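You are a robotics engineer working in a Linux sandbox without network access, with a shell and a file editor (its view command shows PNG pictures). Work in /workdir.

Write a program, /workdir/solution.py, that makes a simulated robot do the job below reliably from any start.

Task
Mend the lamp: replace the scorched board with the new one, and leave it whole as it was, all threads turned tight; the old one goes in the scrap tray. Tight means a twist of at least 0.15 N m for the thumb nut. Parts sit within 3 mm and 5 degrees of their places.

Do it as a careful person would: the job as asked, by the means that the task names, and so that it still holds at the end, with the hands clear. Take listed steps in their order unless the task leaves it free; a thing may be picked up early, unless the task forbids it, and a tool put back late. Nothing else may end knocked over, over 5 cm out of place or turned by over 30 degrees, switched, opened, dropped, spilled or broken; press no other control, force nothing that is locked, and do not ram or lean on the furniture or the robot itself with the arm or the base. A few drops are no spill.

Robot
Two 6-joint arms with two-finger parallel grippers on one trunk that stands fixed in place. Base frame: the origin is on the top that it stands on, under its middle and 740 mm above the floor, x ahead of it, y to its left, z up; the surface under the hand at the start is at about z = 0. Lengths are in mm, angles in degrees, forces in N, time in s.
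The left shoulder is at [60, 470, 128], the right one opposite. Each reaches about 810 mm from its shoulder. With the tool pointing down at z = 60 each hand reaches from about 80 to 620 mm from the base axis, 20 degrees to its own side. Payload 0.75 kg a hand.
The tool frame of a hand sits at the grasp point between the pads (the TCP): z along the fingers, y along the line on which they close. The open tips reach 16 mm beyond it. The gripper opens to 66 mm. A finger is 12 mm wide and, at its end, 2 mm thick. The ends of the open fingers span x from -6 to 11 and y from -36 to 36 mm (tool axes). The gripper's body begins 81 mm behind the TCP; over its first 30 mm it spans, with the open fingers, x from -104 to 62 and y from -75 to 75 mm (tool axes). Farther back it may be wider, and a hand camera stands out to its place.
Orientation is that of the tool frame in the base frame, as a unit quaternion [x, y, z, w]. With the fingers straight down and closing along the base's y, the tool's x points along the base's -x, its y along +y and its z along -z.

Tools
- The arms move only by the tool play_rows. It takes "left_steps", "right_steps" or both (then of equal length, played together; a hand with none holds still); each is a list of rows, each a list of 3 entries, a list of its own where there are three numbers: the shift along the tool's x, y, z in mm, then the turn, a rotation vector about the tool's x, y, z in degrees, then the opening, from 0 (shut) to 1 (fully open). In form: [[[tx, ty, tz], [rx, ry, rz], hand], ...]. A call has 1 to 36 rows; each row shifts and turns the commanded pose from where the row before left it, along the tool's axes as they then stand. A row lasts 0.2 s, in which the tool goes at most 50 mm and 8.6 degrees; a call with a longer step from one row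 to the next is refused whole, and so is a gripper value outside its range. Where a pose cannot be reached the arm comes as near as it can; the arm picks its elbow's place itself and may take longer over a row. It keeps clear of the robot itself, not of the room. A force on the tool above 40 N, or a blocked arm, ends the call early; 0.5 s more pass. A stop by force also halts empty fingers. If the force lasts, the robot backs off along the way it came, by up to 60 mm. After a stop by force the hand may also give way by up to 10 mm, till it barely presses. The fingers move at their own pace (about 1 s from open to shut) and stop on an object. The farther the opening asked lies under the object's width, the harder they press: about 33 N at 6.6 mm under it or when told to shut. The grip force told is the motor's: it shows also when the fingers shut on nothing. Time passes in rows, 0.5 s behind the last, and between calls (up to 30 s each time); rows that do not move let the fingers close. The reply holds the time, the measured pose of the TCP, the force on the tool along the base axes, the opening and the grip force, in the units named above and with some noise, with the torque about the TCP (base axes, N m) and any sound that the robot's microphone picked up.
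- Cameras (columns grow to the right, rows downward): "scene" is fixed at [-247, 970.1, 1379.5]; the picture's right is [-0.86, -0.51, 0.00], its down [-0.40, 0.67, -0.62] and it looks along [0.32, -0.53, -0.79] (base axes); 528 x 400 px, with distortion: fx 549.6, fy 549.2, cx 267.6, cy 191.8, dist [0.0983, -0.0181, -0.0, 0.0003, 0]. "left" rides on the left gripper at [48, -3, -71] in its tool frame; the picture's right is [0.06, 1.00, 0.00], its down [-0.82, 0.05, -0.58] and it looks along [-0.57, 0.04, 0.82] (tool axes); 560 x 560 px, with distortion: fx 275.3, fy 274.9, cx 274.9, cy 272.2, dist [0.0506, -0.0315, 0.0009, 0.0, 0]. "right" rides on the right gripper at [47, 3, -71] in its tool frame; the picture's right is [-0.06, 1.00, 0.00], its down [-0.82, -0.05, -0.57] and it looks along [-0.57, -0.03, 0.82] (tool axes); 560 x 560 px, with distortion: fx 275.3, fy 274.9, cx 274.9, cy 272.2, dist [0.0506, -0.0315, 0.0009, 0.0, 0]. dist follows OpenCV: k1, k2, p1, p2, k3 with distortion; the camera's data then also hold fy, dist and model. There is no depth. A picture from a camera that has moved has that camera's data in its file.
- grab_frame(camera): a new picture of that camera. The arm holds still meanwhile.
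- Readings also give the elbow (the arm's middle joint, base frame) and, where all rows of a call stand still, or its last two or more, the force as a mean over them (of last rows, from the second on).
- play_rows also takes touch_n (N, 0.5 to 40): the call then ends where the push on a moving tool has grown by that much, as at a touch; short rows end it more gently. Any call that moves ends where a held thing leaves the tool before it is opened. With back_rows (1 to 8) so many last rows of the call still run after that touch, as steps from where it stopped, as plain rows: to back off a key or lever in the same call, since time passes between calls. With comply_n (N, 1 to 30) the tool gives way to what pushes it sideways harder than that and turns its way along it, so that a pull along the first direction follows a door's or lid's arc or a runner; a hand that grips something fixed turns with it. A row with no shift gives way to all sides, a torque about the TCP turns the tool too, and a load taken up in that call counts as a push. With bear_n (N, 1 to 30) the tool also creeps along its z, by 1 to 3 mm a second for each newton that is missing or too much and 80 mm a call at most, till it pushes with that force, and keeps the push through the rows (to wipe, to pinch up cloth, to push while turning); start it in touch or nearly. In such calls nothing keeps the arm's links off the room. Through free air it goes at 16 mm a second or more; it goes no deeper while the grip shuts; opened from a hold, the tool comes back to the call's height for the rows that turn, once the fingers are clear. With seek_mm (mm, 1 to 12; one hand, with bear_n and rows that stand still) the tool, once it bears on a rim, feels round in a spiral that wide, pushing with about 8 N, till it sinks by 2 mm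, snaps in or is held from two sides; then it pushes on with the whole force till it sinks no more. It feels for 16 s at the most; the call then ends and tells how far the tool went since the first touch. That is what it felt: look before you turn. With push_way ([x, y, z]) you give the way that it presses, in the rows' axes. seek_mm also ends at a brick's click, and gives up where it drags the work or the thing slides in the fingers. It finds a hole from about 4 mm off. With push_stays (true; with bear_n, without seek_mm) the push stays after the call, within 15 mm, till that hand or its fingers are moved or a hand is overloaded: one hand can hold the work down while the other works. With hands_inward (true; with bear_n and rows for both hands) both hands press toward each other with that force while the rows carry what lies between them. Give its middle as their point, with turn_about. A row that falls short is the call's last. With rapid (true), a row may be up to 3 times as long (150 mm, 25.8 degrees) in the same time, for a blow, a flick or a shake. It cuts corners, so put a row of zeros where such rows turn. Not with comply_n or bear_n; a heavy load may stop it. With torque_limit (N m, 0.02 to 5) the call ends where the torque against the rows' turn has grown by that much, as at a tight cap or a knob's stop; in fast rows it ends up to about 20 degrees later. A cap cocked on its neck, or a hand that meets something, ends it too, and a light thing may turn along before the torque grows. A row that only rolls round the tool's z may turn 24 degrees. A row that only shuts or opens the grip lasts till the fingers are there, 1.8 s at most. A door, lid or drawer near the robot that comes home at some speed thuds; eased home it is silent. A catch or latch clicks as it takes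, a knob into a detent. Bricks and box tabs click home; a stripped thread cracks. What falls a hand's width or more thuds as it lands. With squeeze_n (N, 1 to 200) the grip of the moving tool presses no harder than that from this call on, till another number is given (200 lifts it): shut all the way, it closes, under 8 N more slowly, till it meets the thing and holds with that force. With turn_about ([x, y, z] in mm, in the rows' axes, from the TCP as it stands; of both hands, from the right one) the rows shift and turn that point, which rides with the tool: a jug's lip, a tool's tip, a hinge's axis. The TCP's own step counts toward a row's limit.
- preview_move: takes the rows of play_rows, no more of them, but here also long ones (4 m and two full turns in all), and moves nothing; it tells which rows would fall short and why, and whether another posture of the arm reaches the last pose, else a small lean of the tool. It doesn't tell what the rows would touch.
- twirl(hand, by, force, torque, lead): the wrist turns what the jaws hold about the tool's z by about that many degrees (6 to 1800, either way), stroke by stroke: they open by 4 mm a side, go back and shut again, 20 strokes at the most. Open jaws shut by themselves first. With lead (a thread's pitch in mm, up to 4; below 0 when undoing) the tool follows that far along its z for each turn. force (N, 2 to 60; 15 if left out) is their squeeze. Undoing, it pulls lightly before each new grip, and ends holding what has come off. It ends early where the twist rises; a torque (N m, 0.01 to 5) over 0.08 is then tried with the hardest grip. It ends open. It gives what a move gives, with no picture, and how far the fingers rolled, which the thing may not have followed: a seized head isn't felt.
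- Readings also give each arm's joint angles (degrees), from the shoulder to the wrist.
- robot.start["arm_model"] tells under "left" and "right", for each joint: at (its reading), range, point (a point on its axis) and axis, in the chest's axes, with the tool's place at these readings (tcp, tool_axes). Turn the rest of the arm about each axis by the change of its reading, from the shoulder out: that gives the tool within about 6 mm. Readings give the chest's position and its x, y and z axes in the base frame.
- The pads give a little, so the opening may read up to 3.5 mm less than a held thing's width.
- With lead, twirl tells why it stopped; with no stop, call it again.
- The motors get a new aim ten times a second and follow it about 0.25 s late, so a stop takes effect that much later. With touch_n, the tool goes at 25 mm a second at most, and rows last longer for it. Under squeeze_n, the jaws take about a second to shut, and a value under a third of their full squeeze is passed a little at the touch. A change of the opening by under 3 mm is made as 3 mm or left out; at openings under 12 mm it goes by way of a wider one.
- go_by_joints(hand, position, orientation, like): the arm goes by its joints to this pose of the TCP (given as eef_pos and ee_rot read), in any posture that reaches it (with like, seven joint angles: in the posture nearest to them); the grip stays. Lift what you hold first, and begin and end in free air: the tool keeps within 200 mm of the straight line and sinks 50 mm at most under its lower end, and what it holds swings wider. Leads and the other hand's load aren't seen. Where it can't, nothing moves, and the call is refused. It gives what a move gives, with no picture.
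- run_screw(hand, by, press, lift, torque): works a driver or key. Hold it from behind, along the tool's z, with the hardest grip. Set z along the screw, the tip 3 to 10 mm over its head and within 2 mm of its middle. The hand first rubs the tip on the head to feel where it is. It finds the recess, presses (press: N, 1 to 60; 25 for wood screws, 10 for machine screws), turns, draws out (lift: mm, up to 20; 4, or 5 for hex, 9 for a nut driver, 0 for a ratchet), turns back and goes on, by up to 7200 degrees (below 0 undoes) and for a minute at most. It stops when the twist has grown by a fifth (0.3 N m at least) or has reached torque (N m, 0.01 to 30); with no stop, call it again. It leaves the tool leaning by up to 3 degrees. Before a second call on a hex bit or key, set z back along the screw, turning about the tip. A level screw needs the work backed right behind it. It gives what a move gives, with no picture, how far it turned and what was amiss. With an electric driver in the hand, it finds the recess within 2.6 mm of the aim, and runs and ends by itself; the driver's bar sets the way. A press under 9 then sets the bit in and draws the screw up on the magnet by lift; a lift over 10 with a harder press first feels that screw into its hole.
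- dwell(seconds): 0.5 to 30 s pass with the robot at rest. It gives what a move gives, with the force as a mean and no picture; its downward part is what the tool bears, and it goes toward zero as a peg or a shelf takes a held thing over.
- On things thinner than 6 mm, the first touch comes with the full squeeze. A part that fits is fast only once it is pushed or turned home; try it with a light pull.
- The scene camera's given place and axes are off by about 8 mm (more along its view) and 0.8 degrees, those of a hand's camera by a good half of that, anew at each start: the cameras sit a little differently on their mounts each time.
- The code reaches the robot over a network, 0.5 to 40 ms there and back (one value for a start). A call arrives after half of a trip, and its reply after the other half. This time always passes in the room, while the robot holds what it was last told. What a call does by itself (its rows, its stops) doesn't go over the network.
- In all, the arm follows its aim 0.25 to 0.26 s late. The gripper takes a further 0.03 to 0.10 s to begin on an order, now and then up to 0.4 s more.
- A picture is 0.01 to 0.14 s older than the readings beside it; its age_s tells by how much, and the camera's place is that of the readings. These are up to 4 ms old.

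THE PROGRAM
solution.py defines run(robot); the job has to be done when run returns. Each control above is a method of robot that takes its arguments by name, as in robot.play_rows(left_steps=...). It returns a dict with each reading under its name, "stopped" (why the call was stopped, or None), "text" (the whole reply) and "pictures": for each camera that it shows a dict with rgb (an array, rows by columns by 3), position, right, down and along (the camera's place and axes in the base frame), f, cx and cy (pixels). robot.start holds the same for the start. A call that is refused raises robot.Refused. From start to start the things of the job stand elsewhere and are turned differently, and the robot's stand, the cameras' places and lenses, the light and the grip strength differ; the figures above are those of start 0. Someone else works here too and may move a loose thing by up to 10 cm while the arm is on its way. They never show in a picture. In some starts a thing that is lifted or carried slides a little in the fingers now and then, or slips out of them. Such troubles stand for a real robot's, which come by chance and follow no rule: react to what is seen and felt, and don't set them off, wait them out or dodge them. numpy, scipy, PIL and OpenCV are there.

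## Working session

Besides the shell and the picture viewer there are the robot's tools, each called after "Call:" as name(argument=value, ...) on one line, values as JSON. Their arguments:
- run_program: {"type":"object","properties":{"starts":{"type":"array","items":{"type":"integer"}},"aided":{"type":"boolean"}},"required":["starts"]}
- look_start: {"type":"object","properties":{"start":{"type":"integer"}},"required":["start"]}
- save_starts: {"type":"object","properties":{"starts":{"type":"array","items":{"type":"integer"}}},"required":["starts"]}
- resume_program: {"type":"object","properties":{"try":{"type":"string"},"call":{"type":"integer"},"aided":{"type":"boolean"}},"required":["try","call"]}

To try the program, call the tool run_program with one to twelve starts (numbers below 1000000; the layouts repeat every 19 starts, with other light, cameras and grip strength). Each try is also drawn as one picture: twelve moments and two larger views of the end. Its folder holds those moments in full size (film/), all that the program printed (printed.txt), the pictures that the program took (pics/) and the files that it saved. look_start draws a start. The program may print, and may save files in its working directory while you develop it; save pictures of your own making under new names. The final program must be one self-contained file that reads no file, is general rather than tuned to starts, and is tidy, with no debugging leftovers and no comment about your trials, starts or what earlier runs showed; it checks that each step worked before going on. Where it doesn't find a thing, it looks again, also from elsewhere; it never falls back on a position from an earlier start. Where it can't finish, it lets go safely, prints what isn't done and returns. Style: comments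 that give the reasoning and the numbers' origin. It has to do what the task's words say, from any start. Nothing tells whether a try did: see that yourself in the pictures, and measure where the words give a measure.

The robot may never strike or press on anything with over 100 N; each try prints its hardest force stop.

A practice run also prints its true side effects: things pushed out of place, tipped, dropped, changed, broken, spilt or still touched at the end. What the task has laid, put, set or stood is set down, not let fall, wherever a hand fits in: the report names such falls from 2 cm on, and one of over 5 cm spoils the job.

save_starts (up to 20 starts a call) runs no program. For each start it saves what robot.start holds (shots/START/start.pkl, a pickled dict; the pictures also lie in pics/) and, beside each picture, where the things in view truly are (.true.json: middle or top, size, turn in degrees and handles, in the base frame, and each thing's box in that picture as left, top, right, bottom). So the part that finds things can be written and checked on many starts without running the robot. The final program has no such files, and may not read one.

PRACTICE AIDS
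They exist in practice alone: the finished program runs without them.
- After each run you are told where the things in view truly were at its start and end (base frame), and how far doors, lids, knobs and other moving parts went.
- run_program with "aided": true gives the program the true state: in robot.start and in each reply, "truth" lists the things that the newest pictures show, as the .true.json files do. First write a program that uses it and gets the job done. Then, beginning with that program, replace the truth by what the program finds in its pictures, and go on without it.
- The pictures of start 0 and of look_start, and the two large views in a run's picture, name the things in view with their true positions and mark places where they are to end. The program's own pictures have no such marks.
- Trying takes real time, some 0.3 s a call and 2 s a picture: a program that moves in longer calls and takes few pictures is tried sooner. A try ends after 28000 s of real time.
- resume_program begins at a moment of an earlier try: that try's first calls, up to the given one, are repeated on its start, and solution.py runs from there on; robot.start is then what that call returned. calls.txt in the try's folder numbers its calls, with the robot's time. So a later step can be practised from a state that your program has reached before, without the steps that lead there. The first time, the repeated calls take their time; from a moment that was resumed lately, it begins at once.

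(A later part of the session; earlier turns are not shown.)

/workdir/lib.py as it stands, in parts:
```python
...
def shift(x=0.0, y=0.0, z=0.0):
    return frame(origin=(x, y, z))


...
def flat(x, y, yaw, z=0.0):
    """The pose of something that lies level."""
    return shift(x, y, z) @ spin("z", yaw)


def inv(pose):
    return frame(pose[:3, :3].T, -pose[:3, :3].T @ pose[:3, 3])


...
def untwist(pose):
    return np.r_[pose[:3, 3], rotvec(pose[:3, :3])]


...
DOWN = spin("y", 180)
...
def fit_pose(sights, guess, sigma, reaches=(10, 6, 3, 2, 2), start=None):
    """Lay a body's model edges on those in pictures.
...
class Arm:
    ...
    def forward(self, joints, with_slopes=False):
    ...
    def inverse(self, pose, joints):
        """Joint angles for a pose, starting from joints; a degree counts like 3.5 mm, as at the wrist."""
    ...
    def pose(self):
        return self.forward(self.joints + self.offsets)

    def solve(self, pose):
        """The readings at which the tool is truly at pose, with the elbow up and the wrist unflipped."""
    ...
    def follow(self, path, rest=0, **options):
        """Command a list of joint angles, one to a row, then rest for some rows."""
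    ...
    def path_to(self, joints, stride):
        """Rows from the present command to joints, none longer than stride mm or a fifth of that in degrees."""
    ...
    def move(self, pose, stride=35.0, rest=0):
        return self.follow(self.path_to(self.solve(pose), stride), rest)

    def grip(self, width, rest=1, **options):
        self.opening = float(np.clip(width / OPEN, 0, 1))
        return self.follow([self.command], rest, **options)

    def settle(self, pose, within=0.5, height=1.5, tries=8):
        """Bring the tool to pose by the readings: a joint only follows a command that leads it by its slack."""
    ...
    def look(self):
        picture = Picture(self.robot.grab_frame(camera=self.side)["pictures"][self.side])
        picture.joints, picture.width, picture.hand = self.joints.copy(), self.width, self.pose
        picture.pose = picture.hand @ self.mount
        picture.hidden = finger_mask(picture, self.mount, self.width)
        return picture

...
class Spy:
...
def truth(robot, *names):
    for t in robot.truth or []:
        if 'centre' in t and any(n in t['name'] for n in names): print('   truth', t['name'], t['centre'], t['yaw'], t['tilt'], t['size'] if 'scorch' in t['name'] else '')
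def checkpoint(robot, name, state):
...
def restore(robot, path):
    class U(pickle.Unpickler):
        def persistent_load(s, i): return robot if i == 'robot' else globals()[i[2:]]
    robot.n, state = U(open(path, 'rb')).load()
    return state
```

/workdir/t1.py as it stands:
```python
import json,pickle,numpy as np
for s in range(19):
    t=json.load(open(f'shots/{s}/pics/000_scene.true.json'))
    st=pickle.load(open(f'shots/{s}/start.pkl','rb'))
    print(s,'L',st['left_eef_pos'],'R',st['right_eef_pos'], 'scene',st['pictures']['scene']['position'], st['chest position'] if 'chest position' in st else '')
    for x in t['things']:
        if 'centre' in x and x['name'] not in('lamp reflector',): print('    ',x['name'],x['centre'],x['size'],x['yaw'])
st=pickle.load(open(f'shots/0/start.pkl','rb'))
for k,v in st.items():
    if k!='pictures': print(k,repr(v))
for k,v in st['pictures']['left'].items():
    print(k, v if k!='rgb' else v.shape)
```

```bash
cd /workdir && cat dev.py build.py x1.py x2.py mont.py
```

```text
# ======================= practice harness (never in the final program)
import pickle, os, time
np.set_printoptions(precision=2, suppress=True, linewidth=200)
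_fit_pose = fit_pose
_n = [0]
def overlay(picture, seen, edges, k=2):
    im = cv2.resize(picture.rgb[:, :, ::-1], None, fx=k, fy=k, interpolation=cv2.INTER_CUBIC)
    pts, px, nrm, w = measure_edges(picture, seen, edges(inv(seen)[:3, 3]), 2)
    if len(pts):
        u = picture.pixel(apply(seen, pts)); g = (abs(((px - u) * nrm).sum(1)) < 1) & (w > .25)
        for a, b in zip(u, g):
            cv2.circle(im, tuple(int(v) for v in np.round(((a + .5) * k - .5) * 8)), 9, (0, 255, 0) if b else (255, 0, 255), -1, cv2.LINE_AA, 3)
    return im
class Spy:
    def __init__(s, robot):
        s._r = robot; s.start = robot.start; s.Refused = robot.Refused; s.n = 0; s.truth = robot.start.get('truth'); s.t = 0
    def __getattr__(s, name):
        f = getattr(s._r, name)
        def g(**kw):
            r = f(**kw); s.n += 1; s.t = r.get('time', s.t)
            if r.get('truth'): s.truth = r['truth']
            if r.get('stopped') or name not in ('play_rows', 'grab_frame', 'dwell'):
                print('  [call %d %s]' % (s.n, name), {k: v for k, v in kw.items() if 'steps' not in k}, 'stopped:', r.get('stopped'), '|', ' / '.join(l for l in r['text'].split('\n') if not l.startswith(('left_', 'right_', 'chest'))))
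            for l in r['text'].split('\n'):
                if 'sound' in l or 'heard' in l: print('  [call %d]' % s.n, l)
            return r
        return g
def truth(robot, *names):
    for t in robot.truth or []:
        if 'centre' in t and any(n in t['name'] for n in names): print('   truth', t['name'], t['centre'], t['yaw'], t['tilt'], t['size'] if 'scorch' in t['name'] else '')
def checkpoint(robot, name, state):
    class P(pickle.Pickler):
        def persistent_id(s, o):
            if o is robot: return 'robot'
            if isinstance(o, type) or type(o).__name__ == 'function':
                if globals().get(getattr(o, '__name__', '')) is o and getattr(o, '__module__', None) == Arm.__module__: return 'g:' + o.__name__
            return None
    with open('ck_%s.pkl' % name, 'wb') as f: P(f).dump((robot.n, state))
    print('CHECKPOINT', name, 'call', robot.n, 't', robot.t)
def restore(robot, path):
    class U(pickle.Unpickler):
        def persistent_load(s, i): return robot if i == 'robot' else globals()[i[2:]]
    robot.n, state = U(open(path, 'rb')).load()
    return state
import sys,glob
s=''.join(open(f).read() for f in sorted(glob.glob('/workdir/src/*.py')))
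open('/workdir/lib.py','w').write(s+open('/workdir/dev.py').read())
if len(sys.argv)>1: s+=open('/workdir/dev.py').read()+'\n'+''.join(open(a).read() for a in sys.argv[1:])
open('/workdir/solution.py','w').write(s)
compile(s,'solution.py','exec')
def run(robot):
    robot=Spy(robot)
    L,R=Arm(robot,'left'),Arm(robot,'right')
    t=[x for x in robot.start['truth'] if x['name']=='lamp case'][0]
    lamp=flat(*t['centre'][:2],t['yaw'])
    R.move(flat(250,-370,20,220)@DOWN)
    L.move(flat(250,330,-30,250)@DOWN@spin('y',25))
    m0=L.mount; print(L.find_mount(),untwist(L.mount@inv(m0)))
    pics=[]
    for x,y,z,yaw in((-20,30,220,90),(-50,0,180,0),(30,20,170,100),(-90,-10,150,-15),(-60,20,160,60)):
        L.move(lamp@flat(x,y,yaw,z)@DOWN,rest=1)
        p=L.look()
        g,sc=find_slab(p,is_red,(230,52),lamp@shift(z=58),60,np.arange(-12,13,2))
        f=fit_pose([(p,p.pose,whole_lamp_edges)],g@shift(z=-58),(10,10,10,4,4,4),(16,10,6,3,2,2))
        print(sc,f.share,f.count)
        if f.share>.75:pics.append((p,f))
    L.offsets,L.mount,lamp=calibrate(L,lamp,pics)
    print(lamp[:3,3],yaw_of(lamp))
    checkpoint(robot,'cal',(L,R,lamp))
    nut=lamp@shift(-103,0,55)
    for z in(60,35):
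        goal=nut@flat(0,0,60,z)@DOWN
        L.move(goal);n=robot.n;print(L.settle(goal),robot.n-n,untwist(inv(goal)@L.pose)*[1,1,1,57,57,57],L.slack)
        p=L.look()
        f=fit_pose([(p,p.pose,whole_lamp_edges)],lamp,(5,5,1,.3,.3,2));print(f.share,f.count,untwist(inv(lamp)@f.pose)*[1,1,1,57,57,57])
        nut=f.pose@shift(-103,0,55)
    L.grip(34)
    goal=nut@flat(0,0,60,19)@DOWN
    L.move(goal,stride=8);n=robot.n;print(L.settle(goal),robot.n-n,untwist(inv(goal)@L.pose)*[1,1,1,57,57,57],L.slack)
    L.look()
    checkpoint(robot,'atnut',(L,R,lamp,goal))
    L.grip(0);print(L.width,L.reply['left_grasp_force'],untwist(inv(goal)@L.pose)*[1,1,1,57,57,57]);L.look()
    for i in range(3):
        r=robot.twirl(hand='left',by=-1440,lead=-1.0,force=30);L.read(r)
        print(L.width,L.joints,untwist(inv(goal)@L.pose)*[1,1,1,57,57,57]);L.look();truth(robot,'nut','case')
        if L.width<24:break
def roll(arm,to,rest=1,step=23.0,**kw):
    n=int(np.ceil(abs(to-arm.command[5])/step)) or 1
    q=arm.command.copy();q[5]=to
    return arm.follow(np.linspace(arm.command,q,n+1)[1:],rest,**kw)
D=np.array([1,1,1,57.3,57.3,57.3])
def nutlook(L,lamp,h):
    p=L.look()
    f=fit_pose([(p,p.pose,lamp_edges)],lamp,(5,5,1,.3,.3,2))
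    g=fit_pose([(p,p.pose,nut_edges)],f.pose@shift(-103,0,55+h),(.5,.5,3,.3,.3,.1),(6,3,2,2))
    print('  lamp',f.share,untwist(inv(lamp)@f.pose)*D,'nut',g.share,(inv(f.pose)@g.pose)[:3,3],'in hand',(inv(p.hand)@g.pose)[:3,3])
    return f.pose,(inv(f.pose)@g.pose)[2,3]-55
def run(robot):
    robot=Spy(robot)
    L,R,lamp,goal=restore(robot,'/workdir/runs/005_start0/ck_atnut.pkl')
    h=0
    for i in range(13):
        roll(L,-150)
        L.grip(0)
        if i==0:
            for a in range(-146,-120,4):
                roll(L,a,0);print(a,L.joints[5],L.reply['left_wrist_torque'])
        roll(L,150)
        print(i,L.width,L.joints,(L.pose@inv(goal)@shift(*goal[:3,3]))[:3,3]-goal[:3,3],L.reply['left_ft_force'],L.reply['left_wrist_torque'],robot.t)
        lamp,h=nutlook(L,lamp,h+.8);truth(robot,'nut','case')
        checkpoint(robot,'s%d'%i,(L,R,lamp,goal,h))
        L.grip(32)
        if i%2:
            g=lamp@shift(-103,0,55+h+19)@DOWN
            q=L.solve(g);q[5]=L.command[5];g=L.forward(q+L.offsets);L.settle(g,.8,1.0,3)
import sys,cv2,numpy as np
def mont(files,cols,out,scale=1.0,labels=None):
    ims=[cv2.imread(f) if isinstance(f,str) else f for f in files]
    ims=[cv2.resize(i,None,fx=scale,fy=scale,interpolation=cv2.INTER_AREA if scale<1 else cv2.INTER_CUBIC) for i in ims]
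    h=max(i.shape[0] for i in ims);w=max(i.shape[1] for i in ims)
    rows=(len(ims)+cols-1)//cols
    M=np.zeros((rows*h,cols*w,3),np.uint8)
    for k,i in enumerate(ims):
        r,c=divmod(k,cols);M[r*h:r*h+i.shape[0],c*w:c*w+i.shape[1]]=i
        lab=labels[k] if labels else (files[k][-28:] if isinstance(files[k],str) else str(k))
        cv2.putText(M,lab,(c*w+3,r*h+13),0,0.45,(0,255,255),1)
    cv2.imwrite(out,M)
if __name__=='__main__':
    mont(sys.argv[4:],int(sys.argv[2]),sys.argv[1],float(sys.argv[3]))
```

```bash
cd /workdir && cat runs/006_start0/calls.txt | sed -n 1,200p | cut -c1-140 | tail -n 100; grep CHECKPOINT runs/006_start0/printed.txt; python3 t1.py
```

```text
32 38.5 s play_rows
33 39.5 s play_rows
34 40.4 s play_rows
35 41.3 s play_rows
36 41.3 s grab_frame
37 42.7 s play_rows
38 43.8 s play_rows
39 44.7 s play_rows
40 45.8 s play_rows
41 46.7 s play_rows
42 47.6 s play_rows
43 48.6 s play_rows
44 49.5 s play_rows
45 50.4 s play_rows
46 51.3 s play_rows
47 51.3 s grab_frame
48 53.2 s play_rows
49 54.6 s play_rows
50 55.3 s play_rows
51 56.0 s play_rows
52 56.7 s play_rows
53 57.4 s play_rows
54 58.1 s play_rows
55 58.8 s play_rows
56 59.5 s play_rows
57 62.7 s play_rows
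58 62.7 s grab_frame
59 65.1 s play_rows
60 68.6 s play_rows
61 69.7 s play_rows
62 73.2 s play_rows
63 73.2 s grab_frame
64 74.4 s play_rows
65 75.3 s play_rows
66 76.2 s play_rows
67 79.7 s play_rows
68 80.8 s play_rows
69 84.4 s play_rows
70 84.4 s grab_frame
71 85.5 s play_rows
72 89.0 s play_rows
73 90.2 s play_rows
74 93.7 s play_rows
75 93.7 s grab_frame
76 95.7 s play_rows
77 96.8 s play_rows
78 97.9 s play_rows
79 98.8 s play_rows
80 102.3 s play_rows
81 103.8 s play_rows
82 107.3 s play_rows
83 107.4 s grab_frame
84 108.5 s play_rows
85 112.0 s play_rows
86 113.2 s play_rows
87 116.7 s play_rows
88 116.7 s grab_frame
89 117.8 s play_rows
90 118.8 s play_rows
91 119.7 s play_rows
92 123.2 s play_rows
93 124.3 s play_rows
94 127.8 s play_rows
95 127.8 s grab_frame
96 129.8 s play_rows
97 133.3 s play_rows
98 134.6 s play_rows
99 138.2 s play_rows
100 138.2 s grab_frame
101 139.3 s play_rows
102 142.8 s play_rows
103 143.9 s play_rows
104 147.5 s play_rows
105 147.5 s grab_frame
106 148.6 s play_rows
107 152.2 s play_rows
108 153.3 s play_rows
109 156.8 s play_rows
110 156.8 s grab_frame
111 157.9 s play_rows
112 158.9 s play_rows
113 159.8 s play_rows
114 160.7 s play_rows
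115 164.2 s play_rows
116 165.3 s play_rows
117 168.8 s play_rows
118 168.9 s grab_frame
119 170.0 s play_rows
120 173.6 s play_rows
121 174.9 s play_rows
122 178.5 s play_rows
123 178.5 s grab_frame
124 179.6 s play_rows
125 180.6 s play_rows
126 181.5 s play_rows
127 185.0 s play_rows
128 186.1 s play_rows
129 189.6 s play_rows
130 189.6 s grab_frame
131 191.6 s play_rows
CHECKPOINT s0 call 58 t 62.7
CHECKPOINT s1 call 63 t 73.2
CHECKPOINT s2 call 70 t 84.4
CHECKPOINT s3 call 75 t 93.7
CHECKPOINT s4 call 83 t 107.3
CHECKPOINT s5 call 88 t 116.7
CHECKPOINT s6 call 95 t 127.8
CHECKPOINT s7 call 100 t 138.2
CHECKPOINT s8 call 105 t 147.5
CHECKPOINT s9 call 110 t 156.8
CHECKPOINT s10 call 118 t 168.8
CHECKPOINT s11 call 123 t 178.5
CHECKPOINT s12 call 130 t 189.6
0 L [381.8, 297.9, 221.4] R [348.9, -52.4, 219.4] scene [-247.   970.1 1379.5] [-0.0, 0.0, 128.1]
     lamp case [359.0, 108.0, 33.0] [250.0, 80.0, 65.0] -120.0
     new board [205.0, 326.0, 6.0] [140.0, 30.0, 12.0] 113.0
     lamp lens [359.0, 108.0, 57.0] [230.0, 52.0, 15.0] -120.0
     thumb nut [411.0, 197.0, 63.0] [22.0, 22.0, 16.0] -120.0
     thumb nut [306.0, 19.0, 63.0] [22.0, 22.0, 16.0] -120.0
     scrap tray [315.0, -210.0, 14.0] [200.0, 120.0, 28.0] -109.0
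     leaflet [613.0, 164.0, 133.0] [420.0, 193.0, 265.0] -91.0
1 L [306.0, 175.6, 251.6] R [334.5, -112.0, 220.6] scene [-244.6 -580.  1118.5] [-0.0, 0.0, 128.1]
     lamp case [364.0, 79.0, 33.0] [250.0, 80.0, 65.0] -80.0
     new board [89.0, 235.0, 6.0] [140.0, 30.0, 12.0] 179.0
     lamp lens [364.0, 79.0, 57.0] [230.0, 52.0, 15.0] -80.0
     thumb nut [346.0, 181.0, 63.0] [22.0, 22.0, 16.0] -80.0
     thumb nut [381.0, -22.0, 63.0] [22.0, 22.0, 16.0] -80.0
     scrap tray [335.0, -208.0, 14.0] [200.0, 120.0, 28.0] -144.0
     leaflet [576.0, -14.0, 133.0] [420.0, 193.0, 265.0] -89.0
2 L [357.2, 215.7, 221.5] R [337.4, -102.7, 220.1] scene [  47.   -10.2 1058.5] [-0.2, -0.1, 127.9]
     lamp case [428.0, 71.0, 33.0] [250.0, 80.0, 65.0] -92.0
     new board [265.0, 222.0, 6.0] [140.0, 30.0, 12.0] -128.0
     lamp lens [428.0, 71.0, 57.0] [230.0, 52.0, 15.0] -92.0
     thumb nut [432.0, 174.0, 63.0] [22.0, 22.0, 16.0] -92.0
     thumb nut [424.0, -32.0, 63.0] [22.0, 22.0, 16.0] -92.0
     scrap tray [213.0, -181.0, 14.0] [200.0, 120.0, 28.0] 77.0
     leaflet [651.0, -200.0, 133.0] [420.0, 193.0, 265.0] -88.0
3 L [405.8, 360.8, 248.8] R [288.7, 2.0, 219.8] scene [  94.8 1440.6  972. ] [0.0, -0.1, 128.1]
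     lamp case [247.0, 159.0, 33.0] [250.0, 80.0, 65.0] -164.0
     new board [346.0, 307.0, 6.0] [140.0, 30.0, 12.0] -42.0
     lamp lens [247.0, 159.0, 57.0] [230.0, 52.0, 15.0] -164.0
     thumb nut [345.0, 188.0, 63.0] [22.0, 22.0, 16.0] -164.0
     thumb nut [148.0, 131.0, 63.0] [22.0, 22.0, 16.0] -164.0
     scrap tray [289.0, -184.0, 14.0] [200.0, 120.0, 28.0] -81.0
     leaflet [598.0, 179.0, 133.0] [420.0, 193.0, 265.0] -100.0
4 L [316.3, 274.1, 316.4] R [349.2, -52.5, 219.6] scene [-11.    1.5 963.2] [0.0, 0.0, 128.1]
     lamp case [337.0, 148.0, 33.0] [250.0, 80.0, 65.0] -78.0
     new board [204.0, 23.0, 6.0] [140.0, 30.0, 12.0] 75.0
     lamp lens [337.0, 148.0, 57.0] [230.0, 52.0, 15.0] -78.0
     thumb nut [316.0, 249.0, 63.0] [22.0, 22.0, 16.0] -78.0
     thumb nut [357.0, 47.0, 63.0] [22.0, 22.0, 16.0] -78.0
     leaflet [565.0, 26.0, 133.0] [420.0, 193.0, 265.0] -94.0
     scrap tray [289.0, -267.0, 14.0] [200.0, 120.0, 28.0] -82.0
5 L [288.4, 409.7, 259.6] R [395.5, -469.4, 203.2] scene [-133.6  515.7  843.4] [0.1, 0.0, 128.1]
     lamp case [372.0, 190.0, 33.0] [250.0, 80.0, 65.0] -97.0
     new board [78.0, 339.0, 6.0] [140.0, 30.0, 12.0] -169.0
     lamp lens [372.0, 190.0, 57.0] [230.0, 52.0, 15.0] -97.0
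     thumb nut [384.0, 292.0, 63.0] [22.0, 22.0, 16.0] -97.0
     thumb nut [360.0, 87.0, 63.0] [22.0, 22.0, 16.0] -97.0
     scrap tray [182.0, 116.0, 14.0] [200.0, 120.0, 28.0] 99.0
6 L [348.0, 230.0, 221.9] R [327.7, -130.3, 220.8] scene [-185.6  493.5 1128.7] [-0.1, -0.0, 128.0]
     lamp case [416.0, 74.0, 33.0] [250.0, 80.0, 65.0] -95.0
     new board [174.0, 229.0, 6.0] [140.0, 30.0, 12.0] 160.0
     lamp lens [416.0, 74.0, 57.0] [230.0, 52.0, 15.0] -95.0
     thumb nut [424.0, 176.0, 63.0] [22.0, 22.0, 16.0] -95.0
     thumb nut [408.0, -29.0, 63.0] [22.0, 22.0, 16.0] -95.0
     scrap tray [218.0, -213.0, 14.0] [200.0, 120.0, 28.0] 63.0
     leaflet [669.0, -6.0, 133.0] [420.0, 193.0, 265.0] -86.0
7 L [344.1, 74.0, 220.3] R [374.4, -271.2, 221.5] scene [148.2  28.1 971.5] [0.0, 0.0, 127.9]
     lamp case [430.0, -37.0, 33.0] [250.0, 80.0, 65.0] -125.0
     new board [252.0, 128.0, 6.0] [140.0, 30.0, 12.0] 103.0
     lamp lens [430.0, -37.0, 57.0] [230.0, 52.0, 15.0] -125.0
     thumb nut [489.0, 48.0, 63.0] [22.0, 22.0, 16.0] -125.0
     thumb nut [371.0, -121.0, 63.0] [22.0, 22.0, 16.0] -125.0
     scrap tray [407.0, -322.0, 14.0] [200.0, 120.0, 28.0] -58.0
     leaflet [670.0, -21.0, 133.0] [420.0, 193.0, 265.0] -94.0
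8 L [317.3, 154.1, 245.5] R [325.6, -135.4, 220.9] scene [-259.5 -456.3  746.6] [0.1, -0.1, 128.0]
     lamp case [211.0, 46.0, 33.0] [250.0, 80.0, 65.0] -110.0
     new board [235.0, 281.0, 6.0] [140.0, 30.0, 12.0] -27.0
     lamp lens [211.0, 46.0, 57.0] [230.0, 52.0, 15.0] -110.0
     thumb nut [245.0, 143.0, 63.0] [22.0, 22.0, 16.0] -110.0
     thumb nut [176.0, -51.0, 63.0] [22.0, 22.0, 16.0] -110.0
     scrap tray [327.0, -257.0, 14.0] [200.0, 120.0, 28.0] -59.0
     leaflet [592.0, 41.0, 133.0] [420.0, 193.0, 265.0] -101.0
9 L [326.2, 134.0, 249.8] R [329.7, -125.1, 220.8] scene [   1.7   37.2 1021.3] [0.1, -0.2, 128.0]
     lamp case [333.0, 29.0, 33.0] [250.0, 80.0, 65.0] -156.0
     new board [221.0, 384.0, 6.0] [140.0, 30.0, 12.0] -88.0
     lamp lens [333.0, 29.0, 57.0] [230.0, 52.0, 15.0] -156.0
     thumb nut [427.0, 71.0, 63.0] [22.0, 22.0, 16.0] -156.0
     thumb nut [239.0, -13.0, 63.0] [22.0, 22.0, 16.0] -156.0
     scrap tray [174.0, -203.0, 14.0] [200.0, 120.0, 28.0] -56.0
     leaflet [625.0, 181.0, 133.0] [420.0, 193.0, 265.0] -89.0
10 L [311.7, 278.4, 263.1] R [341.6, -87.0, 220.1] scene [-2.0000e-01  6.3480e+02  1.1108e+03] [-0.1, 0.2, 127.9]
     lamp case [242.0, 99.0, 33.0] [250.0, 80.0, 65.0] -107.0
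     new board [403.0, 206.0, 6.0] [140.0, 30.0, 12.0] -120.0
     lamp lens [242.0, 99.0, 57.0] [230.0, 52.0, 15.0] -107.0
     thumb nut [272.0, 198.0, 63.0] [22.0, 22.0, 16.0] -107.0
     thumb nut [212.0, 1.0, 63.0] [22.0, 22.0, 16.0] -107.0
     scrap tray [243.0, -225.0, 14.0] [200.0, 120.0, 28.0] -124.0
     leaflet [608.0, 11.0, 133.0] [420.0, 193.0, 265.0] -101.0
11 L [282.1, 213.5, 302.9] R [287.8, -19.5, 219.5] scene [ -42.3 -384.8  852.8] [0.2, 0.1, 127.9]
     lamp case [263.0, 96.0, 33.0] [250.0, 80.0, 65.0] -77.0
     new board [302.0, 404.0, 6.0] [140.0, 30.0, 12.0] 119.0
     lamp lens [263.0, 96.0, 57.0] [230.0, 52.0, 15.0] -77.0
     thumb nut [240.0, 197.0, 63.0] [22.0, 22.0, 16.0] -77.0
     thumb nut [285.0, -4.0, 63.0] [22.0, 22.0, 16.0] -77.0
     scrap tray [257.0, -199.0, 14.0] [200.0, 120.0, 28.0] -116.0
     leaflet [634.0, 210.0, 133.0] [420.0, 193.0, 265.0] -101.0
12 L [302.4, 290.1, 326.2] R [288.1, -24.6, 220.1] scene [-59.6 884.4 333.3] [0.0, -0.2, 127.9]
     lamp case [339.0, 129.0, 33.0] [250.0, 80.0, 65.0] -112.0
     new board [223.0, 398.0, 6.0] [140.0, 30.0, 12.0] 123.0
     lamp lens [339.0, 129.0, 57.0] [230.0, 52.0, 15.0] -112.0
     thumb nut [378.0, 224.0, 63.0] [22.0, 22.0, 16.0] -112.0
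     thumb nut [300.0, 33.0, 63.0] [22.0, 22.0, 16.0] -112.0
     scrap tray [245.0, -191.0, 14.0] [200.0, 120.0, 28.0] -82.0
     leaflet [571.0, 111.0, 133.0] [420.0, 193.0, 265.0] -84.0
13 L [305.5, 178.6, 271.0] R [330.2, -124.2, 220.6] scene [ -40.  -811.  1053.1] [0.0, -0.0, 128.1]
     lamp case [311.0, 41.0, 33.0] [250.0, 80.0, 65.0] -68.0
     new board [298.0, 317.0, 6.0] [140.0, 30.0, 12.0] -124.0
     lamp lens [311.0, 41.0, 57.0] [230.0, 52.0, 15.0] -68.0
     thumb nut [272.0, 137.0, 63.0] [22.0, 22.0, 16.0] -68.0
     thumb nut [349.0, -54.0, 63.0] [22.0, 22.0, 16.0] -68.0
     scrap tray [235.0, -251.0, 14.0] [200.0, 120.0, 28.0] -128.0
     leaflet [620.0, -18.0, 133.0] [420.0, 193.0, 265.0] -73.0
14 L [267.5, 232.0, 335.0] R [347.8, -58.1, 219.5] scene [-321.4 -488.   634.8] [-0.2, 0.1, 128.1]
     lamp case [188.0, 87.0, 33.0] [250.0, 80.0, 65.0] -93.0
     new board [302.0, 322.0, 6.0] [140.0, 30.0, 12.0] 145.0
     lamp lens [188.0, 87.0, 57.0] [230.0, 52.0, 15.0] -93.0
     thumb nut [193.0, 189.0, 63.0] [22.0, 22.0, 16.0] -93.0
     thumb nut [183.0, -16.0, 63.0] [22.0, 22.0, 16.0] -93.0
     scrap tray [211.0, -201.0, 14.0] [200.0, 120.0, 28.0] -70.0
     leaflet [504.0, 151.0, 133.0] [420.0, 193.0, 265.0] -90.0
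15 L [267.3, 232.2, 336.7] R [350.0, -46.6, 219.4] scene [ -15.4 -435.3  837. ] [-0.1, -0.2, 128.2]
     lamp case [310.0, 136.0, 33.0] [250.0, 80.0, 65.0] -119.0
     new board [294.0, 376.0, 6.0] [140.0, 30.0, 12.0] 120.0
     lamp lens [310.0, 136.0, 57.0] [230.0, 52.0, 15.0] -119.0
     thumb nut [359.0, 226.0, 63.0] [22.0, 22.0, 16.0] -119.0
     thumb nut [260.0, 45.0, 63.0] [22.0, 22.0, 16.0] -119.0
     scrap tray [250.0, -208.0, 14.0] [200.0, 120.0, 28.0] -110.0
     leaflet [583.0, 94.0, 133.0] [420.0, 193.0, 265.0] -77.0
16 L [329.5, 257.1, 260.2] R [349.4, -52.5, 219.4] scene [-407.3 -619.6  908.4] [-0.2, 0.1, 128.0]
     lamp case [245.0, 94.0, 33.0] [250.0, 80.0, 65.0] -86.0
     new board [273.0, 347.0, 6.0] [140.0, 30.0, 12.0] 63.0
     lamp lens [245.0, 94.0, 57.0] [230.0, 52.0, 15.0] -86.0
     thumb nut [238.0, 197.0, 63.0] [22.0, 22.0, 16.0] -86.0
     thumb nut [252.0, -9.0, 63.0] [22.0, 22.0, 16.0] -86.0
     scrap tray [252.0, -185.0, 14.0] [200.0, 120.0, 28.0] -27.0
     leaflet [599.0, 27.0, 133.0] [420.0, 193.0, 265.0] -95.0
17 L [359.2, 212.2, 221.0] R [277.0, -79.9, 265.3] scene [-233.9 -665.5  355.4] [0.1, 0.0, 127.8]
     lamp case [301.0, 63.0, 33.0] [250.0, 80.0, 65.0] -84.0
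     new board [215.0, 341.0, 6.0] [140.0, 30.0, 12.0] 103.0
     lamp lens [301.0, 63.0, 57.0] [230.0, 52.0, 15.0] -84.0
     thumb nut [290.0, 166.0, 63.0] [22.0, 22.0, 16.0] -84.0
     thumb nut [311.0, -39.0, 63.0] [22.0, 22.0, 16.0] -84.0
     leaflet [551.0, 177.0, 133.0] [420.0, 193.0, 265.0] -88.0
     scrap tray [282.0, -221.0, 14.0] [200.0, 120.0, 28.0] -111.0
18 L [274.9, 315.8, 346.2] R [395.6, -469.3, 203.3] scene [-54.3 326.9 898. ] [-0.2, -0.1, 128.0]
     lamp case [276.0, 182.0, 33.0] [250.0, 80.0, 65.0] -93.0
     new board [400.0, 254.0, 6.0] [140.0, 30.0, 12.0] -71.0
     lamp lens [276.0, 182.0, 57.0] [230.0, 52.0, 15.0] -93.0
     thumb nut [281.0, 285.0, 63.0] [22.0, 22.0, 16.0] -93.0
     thumb nut [272.0, 79.0, 63.0] [22.0, 22.0, 16.0] -93.0
     scrap tray [288.0, -112.0, 14.0] [200.0, 120.0, 28.0] -108.0
stopped None
text 'time: 0.0\nleft_eef_pos: [381.8, 297.9, 221.4]\nleft_ee_rot: [0.002, 1.0, 0.003, -0.007]\nleft_ft_force: [0.4, 0.0, 1.1]\nleft_wrist_torque: [0.02, 0.03, -0.01]\nleft_grip_width: 66.0\nleft_grasp_force: 0.0\nleft_joint angles: [28.1, 1.6, 0.0, 89.4, 0.1, 89.9, 27.9]\nleft_elbow: [120.0, 438.0, 425.9]\nright_eef_pos: [348.9, -52.4, 219.4]\nright_ee_rot: [-0.002, 1.0, -0.006, -0.006]\nright_ft_force: [0.2, 0.0, 0.1]\nright_wrist_torque: [-0.06, 0.04, 0.0]\nright_grip_width: 66.0\nright_grasp_force: 0.1\nright_joint angles: [55.3, 35.4, 0.0, 38.9, 0.2, 106.7, 55.0]\nright_elbow: [187.1, -286.9, 337.9]\nchest position: [-0.0, 0.0, 128.1]\nchest axes: [[1.0, -0.0002, 0.0], [0.0002, 1.0, 0.0], [0.0, 0.0, 1.0]]'
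time 0.0
left_eef_pos [381.8, 297.9, 221.4]
left_ee_rot [0.002, 1.0, 0.003, -0.007]
left_ft_force [0.4, 0.0, 1.1]
left_wrist_torque [0.02, 0.03, -0.01]
left_grip_width 66.0
left_grasp_force 0.0
left_joint angles [28.1, 1.6, 0.0, 89.4, 0.1, 89.9, 27.9]
left_elbow [120.0, 438.0, 425.9]
right_eef_pos [348.9, -52.4, 219.4]
right_ee_rot [-0.002, 1.0, -0.006, -0.006]
right_ft_force [0.2, 0.0, 0.1]
right_wrist_torque [-0.06, 0.04, 0.0]
right_grip_width 66.0
right_grasp_force 0.1
right_joint angles [55.3, 35.4, 0.0, 38.9, 0.2, 106.7, 55.0]
right_elbow [187.1, -286.9, 337.9]
chest position [-0.0, 0.0, 128.1]
chest axes [[1.0, -0.0002, 0.0], [0.0002, 1.0, 0.0], [0.0, 0.0, 1.0]]
arm_model {'left': {'at': [28.09, 1.57, 0.01, 89.4, 0.07, 89.9, 27.88], 'range': [[-175.0, 175.0], [-104.0, 70.0], [0.0, 0.0], [2.0, 178.0], [-175.0, 175.0], [-105.0, 126.0], [-175.0, 175.0]], 'point': [[60.0, 470.0, -48.0], [60.0, 470.0, 0.0], [60.0, 470.0, 0.0], [119.8, 438.1, 298.3], [296.2, 343.9, 294.9], [384.4, 296.9, 293.2], [383.0, 297.5, 188.5]], 'axis': [[0.0, 0.0, -1.0], [0.4708, 0.8822, 0.0], [0.0, 0.0, 0.0], [0.4708, 0.8822, 0.0], [-0.8821, 0.4707, 0.0169], [0.4708, 0.8822, -0.0012], [0.014, -0.0061, 0.9999]], 'slides': [False, False, False, False, False, False, False], 'tcp': [381.7, 298.1, 93.5], 'tool_axes': [[-0.9999, 0.0028, 0.0132], [0.0029, 1.0, 0.0061], [-0.0132, 0.0061, -0.9999]]}, 'right': {'at': [55.27, 35.42, 0.0, 38.91, 0.2, 106.71, 55.05], 'range': [[-175.0, 175.0], [-104.0, 70.0], [0.0, 0.0], [2.0, 178.0], [-175.0, 175.0], [-105.0, 126.0], [-175.0, 175.0]], 'point': [[60.0, -470.0, -48.0], [60.0, -470.0, 0.0], [60.0, -470.0, 0.0], [186.7, -287.2, 210.0], [296.4, -129.0, 264.0], [351.2, -49.8, 291.1], [349.9, -51.2, 186.3]], 'axis': [[0.0, 0.0, 1.0], [-0.8219, 0.5697, 0.0], [0.0,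 0.0, 0.0], [-0.8219, 0.5697, 0.0], [0.5485, 0.7913, 0.2702], [-0.8224, 0.5689, 0.0034], [-0.0131, -0.013, -0.9998]], 'slides': [False, False, False, False, False, False, False], 'tcp': [348.7, -52.4, 91.4], 'tool_axes': [[-0.9999, -0.004, 0.0123], [-0.0042, 0.9999, -0.0129], [-0.0123, -0.0129, -0.9998]]}}
position [335.4 294.  293.2]
right [-0.0566  0.9984  0.0043]
down [0.8249 0.0443 0.5635]
along [ 0.5624  0.0355 -0.8261]
f 275.3
cx 274.9
cy 272.2
fy 274.9
dist [ 0.0506 -0.0315  0.0009  0.      0.    ]
model radial
age_s 0.022
rgb (560, 560, 3)
```

View /workdir/start0/pics/000_scene.png

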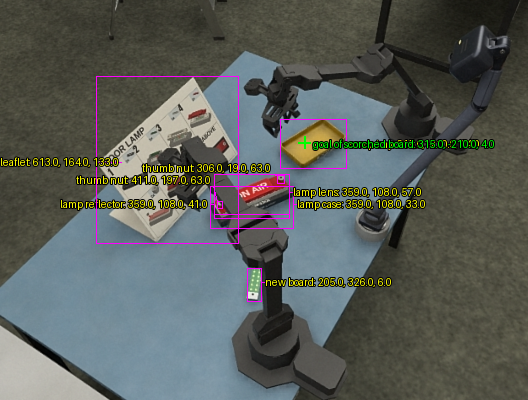

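```bash
cd /workdir && cat > x3.py <<'EOF'
def roll(arm,to,rest=1,step=23.0,**kw):
    n=int(np.ceil(abs(to-arm.command[5])/step)) or 1
    q=arm.command.copy();q[5]=to
    return arm.follow(np.linspace(arm.command,q,n+1)[1:],rest,**kw)
D=np.array([1,1,1,57.3,57.3,57.3])
def seelamp(L,lamp):
    p=L.look()
    f=fit_pose([(p,p.pose,lamp_edges)],lamp,(5,5,1,.3,.3,2))
    print('  lamp',f.share,f.count,untwist(inv(lamp)@f.pose)*D)
    return f.pose if f.share>.6 else lamp
def rel(L,dz,stride=8,rest=1,**kw):
    q=L.inverse(shift(z=dz)@L.forward(L.command),L.command)
    return L.follow(L.path_to(q,stride),rest,**kw)
def park(L,place,z):
    L.move(place@shift(z=z+60)@DOWN)
    L.move(place@shift(z=z+15)@DOWN,stride=15,rest=1)
    for i in range(8):
        rel(L,-3,rest=1);print('   down',L.pose[:3,3],L.forward(L.command+L.offsets)[2,3],L.reply['left_ft_force'])
    L.grip(34);rel(L,50,15)
def run(robot):
    robot=Spy(robot)
    L,R,lamp,goal,h=restore(robot,'/workdir/runs/006_start0/ck_s8.pkl')
    for i in range(6):
        rel(L,4);print('up',L.pose[:3,3],L.forward(L.command+L.offsets)[2,3],L.reply['left_ft_force'],L.width)
    rel(L,30);L.look();truth(robot,'nut','case')
    park(L,lamp@flat(-100,-90,60),19)
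    L.look();truth(robot,'nut','case')
    L.grip(66)
    nut=lamp@shift(103,0,55)
    L.move(nut@flat(0,0,70,80)@DOWN)
    for z in(45,):
        goal=nut@flat(0,0,70,z)@DOWN
        L.move(goal);L.settle(goal,1,2,3)
        lamp=seelamp(L,lamp);nut=lamp@shift(103,0,55)
    L.grip(34)
    goal=nut@flat(0,0,70,19)@DOWN
    L.move(goal,stride=8);L.settle(goal,.8,1.5,4)
    for i in range(9):
        roll(L,-150);L.grip(0);roll(L,150)
        print(i,L.width,L.pose[:3,3])
        if i<8:L.grip(32)
        if i%2:
            g=lamp@shift(103,0,55+.8*i+19)@DOWN
            q=L.solve(g);q[5]=L.command[5];g=L.forward(q+L.offsets);L.settle(g,.8,1.0,2)
    rel(L,50);L.look();truth(robot,'nut','case')
    park(L,lamp@flat(-50,-90,60),19)
    L.grip(66)
    goal=lamp@flat(0,0,0,120)@DOWN
    L.move(goal,rest=1);lamp=seelamp(L,lamp)
    checkpoint(robot,'nutsoff',(L,R,lamp))
    goal=lamp@flat(0,0,0,69)@DOWN
    L.move(goal,stride=10);L.settle(goal,.8,1.0,5);L.look()
    L.grip(0);print('lens',L.width);L.look()
    for i in range(4):
        rel(L,8);L.look();truth(robot,'lens','case','refl')
    rel(L,40);L.look()
    place=flat(400,400,-90)
    L.move(place@shift(z=100)@DOWN);L.move(place@shift(z=30)@DOWN,15,1);rel(L,-18,4);L.grip(66);L.look();rel(L,80,20);L.look()
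    for x,y,z,yaw in((-20,30,220,90),(-50,0,180,0),(30,0,130,0),(90,0,110,90)):
        L.move(lamp@flat(x,y,yaw,z)@DOWN,rest=1);L.look()
    truth(robot,'lens','case','refl','board')
    goal=lamp@flat(0,0,0,100)@DOWN;L.move(goal)
    goal=lamp@flat(0,0,0,52)@DOWN
    L.move(goal,stride=10);L.settle(goal,.8,1.0,5);L.look()
    checkpoint(robot,'atrefl',(L,R,lamp))
    L.grip(0);print('refl',L.width);L.look()
    for i in range(4):
        rel(L,12);L.look();truth(robot,'lens','case','refl')
    rel(L,30);L.look()
    place=flat(305,440,-90)
    L.move(place@shift(z=110)@DOWN);L.move(place@shift(z=30)@DOWN,15,1);rel(L,-18,4);L.grip(66);L.look();rel(L,80,20);L.look()
    for x,y,z,yaw in((-20,30,220,90),(-50,0,180,0),(30,0,130,0),(90,0,110,90),(50,0,80,90),(0,0,80,0)):
        L.move(lamp@flat(x,y,yaw,z)@DOWN,rest=1);L.look()
    truth(robot,'lens','case','refl','board')
    checkpoint(robot,'open',(L,R,lamp))
    print(robot.truth)
EOF
python3 build.py x3.py
```

```text
(no output)
```

Call:
resume_program(try="006_start0", call=105, aided=true)

```text
start 0: the program ran to its end; ended at 370 s after 165 calls; force stops 2, the hardest at 46 N; side effects: none; picture: runs/007_start0/film.png
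truly, at the start (base frame, mm): lamp case middle [359.0, 108.0, 33.0], turned -120.0 degrees; new board middle [205.0, 326.0, 6.0], turned 113.0 degrees; lamp reflector middle [359.0, 108.0, 41.0], turned -120.0 degrees; lamp lens middle [359.0, 108.0, 57.0], turned -120.0 degrees; thumb nut middle [411.0, 197.0, 63.0], turned -120.0 degrees; thumb nut middle [306.0, 19.0, 63.0], turned -120.0 degrees; scrap tray top [315.0, -210.0, 4.0], turned -109.0 degrees; scrap tray middle [315.0, -210.0, 14.0], turned -109.0 degrees; leaflet middle [613.0, 164.0, 133.0], turned -91.0 degrees
truly, at the end (base frame, mm): lamp case middle [459.0, 358.0, 33.0], turned -131.0 degrees; new board middle [205.0, 326.0, 6.0], turned 113.0 degrees; lamp reflector middle [460.0, 358.0, 41.0], turned -131.0 degrees; lamp lens middle [400.0, 383.0, 51.0], turned -95.0 degrees; thumb nut middle [333.0, 240.0, 8.0], turned -136.0 degrees; thumb nut middle [391.0, 281.0, 69.0], turned 1.0 degrees; scorched board middle [460.0, 358.0, 38.0], turned -131.0 degrees; scrap tray top [315.0, -210.0, 4.0], turned -109.0 degrees; leaflet middle [623.0, 163.0, 133.0], turned -94.0 degrees; scrap tray middle [315.0, -210.0, 14.0], turned -109.0 degrees
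0] / stops so far: 2, the hardest at 46 N / stopped in row 6 (left hand): the force on the tool passed its limit at 46 N (the readings are from after the stop); the commanded pose is now the measured one
   truth lamp case [459.0, 358.0, 33.0] -131.0 0 
   truth new board [205.0, 326.0, 6.0] 113.0 0 
   truth lamp reflector [460.0, 358.0, 41.0] -131.0 0 
   truth lamp lens [400.0, 383.0, 51.0] -95.0 10 
CHECKPOINT atrefl call 239 t 336.7
refl 0.0
   truth lamp case [459.0, 358.0, 33.0] -131.0 0 
   truth lamp reflector [460.0, 358.0, 41.0] -131.0 0 
   truth lamp lens [400.0, 383.0, 51.0] -95.0 10 
   truth lamp case [459.0, 358.0, 33.0] -131.0 0 
   truth lamp reflector [460.0, 358.0, 41.0] -131.0 0 
   truth lamp lens [400.0, 383.0, 51.0] -95.0 10 
   truth lamp case [459.0, 358.0, 33.0] -131.0 0 
   truth lamp reflector [460.0, 358.0, 41.0] -131.0 0 
   truth lamp lens [400.0, 383.0, 51.0] -95.0 10 
   truth lamp case [459.0, 358.0, 33.0] -131.0 0 
   truth lamp reflector [460.0, 358.0, 41.0] -131.0 0 
   truth lamp lens [400.0, 383.0, 51.0] -95.0 10 
   truth lamp case [459.0, 358.0, 33.0] -131.0 0 
   truth new board [205.0, 326.0, 6.0] 113.0 0 
   truth lamp reflector [460.0, 358.0, 41.0] -131.0 0 
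   truth lamp lens [400.0, 383.0, 51.0] -95.0 10 
CHECKPOINT open call 270 t 369.8
[{'name': 'lamp case', 'centre': [459.0, 358.0, 33.0], 'size': [250.0, 80.0, 65.0], 'yaw': -131.0, 'tilt': 0, 'foot_top_z': [0.0, 65.0]}, {'name': 'new board', 'centre': [205.0, 326.0, 6.0], 'size': [140.0, 30.0, 12.0], 'yaw': 113.0, 'tilt': 0, 'foot_top_z': [0.0, 12.0]}, {'name': 'lamp reflector', 'centre': [460.0, 358.0, 41.0], 'size': [230.0, 52.0, 18.0], 'yaw': -131.0, 'tilt': 0, 'foot_top_z': [32.0, 50.0]}, {'name': 'lamp lens', 'centre': [400.0, 383.0, 51.0], 'size': [230.0, 52.0, 15.0], 'yaw': -95.0, 'tilt': 10, 'foot_top_z': [28.0, 74.0]}, {'name': 'thumb nut', 'centre': [333.0, 240.0, 8.0], 'size': [22.0, 22.0, 16.0], 'yaw': -136.0, 'tilt': 0, 'foot_top_z': [0.0, 16.0]}, {'name': 'thumb nut', 'centre': [391.0, 281.0, 69.0], 'size': [22.0, 22.0, 16.0], 'yaw': 1.0, 'tilt': 0, 'foot_top_z': [61.0, 77.0]}, {'name': 'scrap tray', 'top': [315.0, -210.0, 4.0], 'size': [190.0, 110.0], 'yaw': -109.0}, {'name': 'leaflet', 'centre': [623.0, 163.0, 133.0], 'size': [420.0, 193.0, 265.0], 'yaw': -94.0, 'tilt': 0, 'foot_top_z': [0.0, 265.0]}, {'name': 'scrap tray', 'centre': [315.0, -210.0, 14.0], 'size': [200.0, 120.0, 28.0], 'yaw': -109.0, 'tilt': 0, 'foot_top_z': [0.0, 28.0]}]
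```

```bash
cd /workdir && cut -c1-230 runs/007_start0/printed.txt | head -n 75; ls runs/007_start0/pics
```

```text
up [407.43 193.23  80.32] 83.68917216185307 [-3.6, 3.0, -2.4] 20.5
up [407.22 193.32  82.02] 87.68567206826586 [-0.4, 1.3, -4.6] 20.5
up [406.81 193.51  83.82] 91.68227181721463 [0.9, -1.4, -4.1] 20.5
up [405.29 194.69  85.51] 95.67897323681152 [-0.3, 0.5, -5.0] 20.5
up [405.18 194.78  87.9 ] 99.67577814124539 [0.4, 0.9, -6.6] 20.5
up [404.87 194.87  91.31] 103.67268833376843 [0.2, -0.9, -5.1] 20.5
   truth lamp case [358.0, 108.0, 33.0] -120.0 0 
   truth thumb nut [408.0, 198.0, 111.0] 26.0 2 
   truth thumb nut [307.0, 19.0, 63.0] -119.0 0 
   down [331.44 235.37  35.87] 31.510595467465976 [1.3, -0.8, 3.9]
   down [330.56 235.59  32.97] 28.51584653446929 [1.6, -1.5, 4.4]
   down [330.98 235.31  30.08] 25.521158151633557 [1.4, -0.4, 3.4]
   down [330.6  235.83  27.28] 22.526529142067233 [1.0, -0.8, 3.5]
   down [330.93 235.65  24.1 ] 19.5319582903268 [1.3, -0.8, 4.1]
   down [330.85 235.67  20.8 ] 16.53744434240042 [0.8, -0.9, 4.0]
   down [330.95 235.58  19.2 ] 13.54298600575595 [-0.8, 0.6, 11.1]
   down [331.36 235.39  19.  ] 10.548581949459589 [-0.8, 1.3, 17.2]
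   truth lamp case [358.0, 108.0, 33.0] -120.0 0 
   truth thumb nut [334.0, 238.0, 8.0] -147.0 0 
   truth thumb nut [307.0, 19.0, 63.0] -119.0 0 
  lamp 0.926829268292683 38 [ 0.62  0.87 -0.3  -0.11  0.03 -0.1 ]
0 20.5 [303.24  14.96  72.23]
1 19.1 [303.15  14.45  72.05]
2 20.1 [302.34  17.17  72.91]
3 19.1 [300.33  20.16  74.52]
4 19.1 [298.73  12.01  72.94]
5 19.1 [298.63  11.72  74.33]
6 19.5 [299.02  11.19  76.85]
7 19.1 [300.02   9.8   76.44]
  [call 180 play_rows] {} stopped: stopped in row 4 (left hand): the held thing left the tool; the commanded pose is now the measured one | time: 273.1 / left joints allow a turn about the tool's z of: [90.0, -250.0] / stopped in 
8 0.0 [316.37  17.49  79.26]
   truth lamp case [354.0, 106.0, 33.0] -121.0 0 
   truth thumb nut [334.0, 238.0, 8.0] -147.0 0 
   truth thumb nut [301.0, 18.0, 69.0] 1.0 0 
   down [304.79 190.71  36.44] 31.417428704845634 [0.7, -1.0, 3.7]
   down [305.11 190.93  34.04] 28.422355675916066 [1.1, -0.5, 4.3]
   down [305.12 190.63  31.75] 25.42733804429949 [1.0, -0.3, 4.1]
   down [305.94 189.45  28.76] 22.432374684261674 [0.5, -0.8, 3.6]
   down [305.66 189.77  25.56] 19.437464437709366 [1.1, -0.4, 4.5]
   down [305.59 189.88  22.18] 16.442606114212595 [1.6, -1.0, 3.8]
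   down [305.71 190.11  19.07] 13.447798491088264 [1.5, -1.0, 4.4]
   down [305.54 189.81  16.29] 10.453040313533421 [0.1, 0.6, 6.6]
  lamp 1.0 103 [ 3.58 -3.17  0.77 -0.05 -0.07 -0.87]
CHECKPOINT nutsoff call 197 t 293.5
lens 51.2
   truth lamp case [354.0, 106.0, 33.0] -121.0 0 
   truth lamp reflector [354.0, 106.0, 41.0] -121.0 0 
   truth lamp lens [353.0, 106.0, 60.0] -121.0 1 
   truth lamp case [354.0, 106.0, 33.0] -121.0 0 
   truth lamp reflector [354.0, 106.0, 41.0] -121.0 0 
   truth lamp lens [353.0, 106.0, 65.0] -121.0 1 
   truth lamp case [354.0, 106.0, 33.0] -121.0 0 
   truth lamp reflector [354.0, 106.0, 41.0] -121.0 0 
   truth lamp lens [352.0, 107.0, 68.0] -121.0 3 
   truth lamp case [354.0, 106.0, 33.0] -121.0 0 
   truth lamp reflector [354.0, 106.0, 41.0] -121.0 0 
   truth lamp lens [352.0, 106.0, 73.0] -120.0 6 
  [call 218 play_rows] {} stopped: stopped in row 6 (left hand): the force on the tool passed its limit at 44 N (the readings are from after the stop); the commanded pose is now the measured one | time: 312.4 / left joints allow a
  [call 219 play_rows] {} stopped: stopped in row 6 (left hand): the force on the tool passed its limit at 46 N (the readings are from after the stop); the commanded pose is now the measured one | time: 314.2 / left joints allow a
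   truth lamp case [459.0, 358.0, 33.0] -131.0 0 
   truth new board [205.0, 326.0, 6.0] 113.0 0 
   truth lamp reflector [460.0, 358.0, 41.0] -131.0 0 
   truth lamp lens [400.0, 383.0, 51.0] -95.0 10 
CHECKPOINT atrefl call 239 t 336.7
refl 0.0
   truth lamp case [459.0, 358.0, 33.0] -131.0 0 
   truth lamp reflector [460.0, 358.0, 41.0] -131.0 0 
   truth lamp lens [400.0, 383.0, 51.0] -95.0 10 
   truth lamp case [459.0, 358.0, 33.0] -131.0 0 
   truth lamp reflector [460.0, 358.0, 41.0] -131.0 0 
   truth lamp lens [400.0, 383.0, 51.0] -95.0 10 
   truth lamp case [459.0, 358.0, 33.0] -131.0 0 
   truth lamp reflector [460.0, 358.0, 41.0] -131.0 0 
   truth lamp lens [400.0, 383.0, 51.0] -95.0 10 
   truth lamp case [459.0, 358.0, 33.0] -131.0 0 
130_left.json
130_left.png
139_left.json
139_left.png
154_left.json
154_left.png
159_left.json
159_left.png
218_left.json
218_left.png
234_left.json
234_left.png
242_left.json
242_left.png
244_left.json
244_left.png
246_left.json
246_left.png
248_left.json
248_left.png
250_left.json
250_left.png
252_left.json
252_left.png
254_left.json
254_left.png
260_left.json
260_left.png
262_left.json
262_left.png
264_left.json
264_left.png
266_left.json
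266_left.png
268_left.json
268_left.png
270_left.json
270_left.png
279_left.json
279_left.png
281_left.json
281_left.png
283_left.json
283_left.png
285_left.json
285_left.png
287_left.json
287_left.png
289_left.json
289_left.png
291_left.json
291_left.png
297_left.json
297_left.png
299_left.json
299_left.png
301_left.json
301_left.png
303_left.json
303_left.png
305_left.json
305_left.png
307_left.json
307_left.png
309_left.json
309_left.png
312_left.json
312_left.png
```

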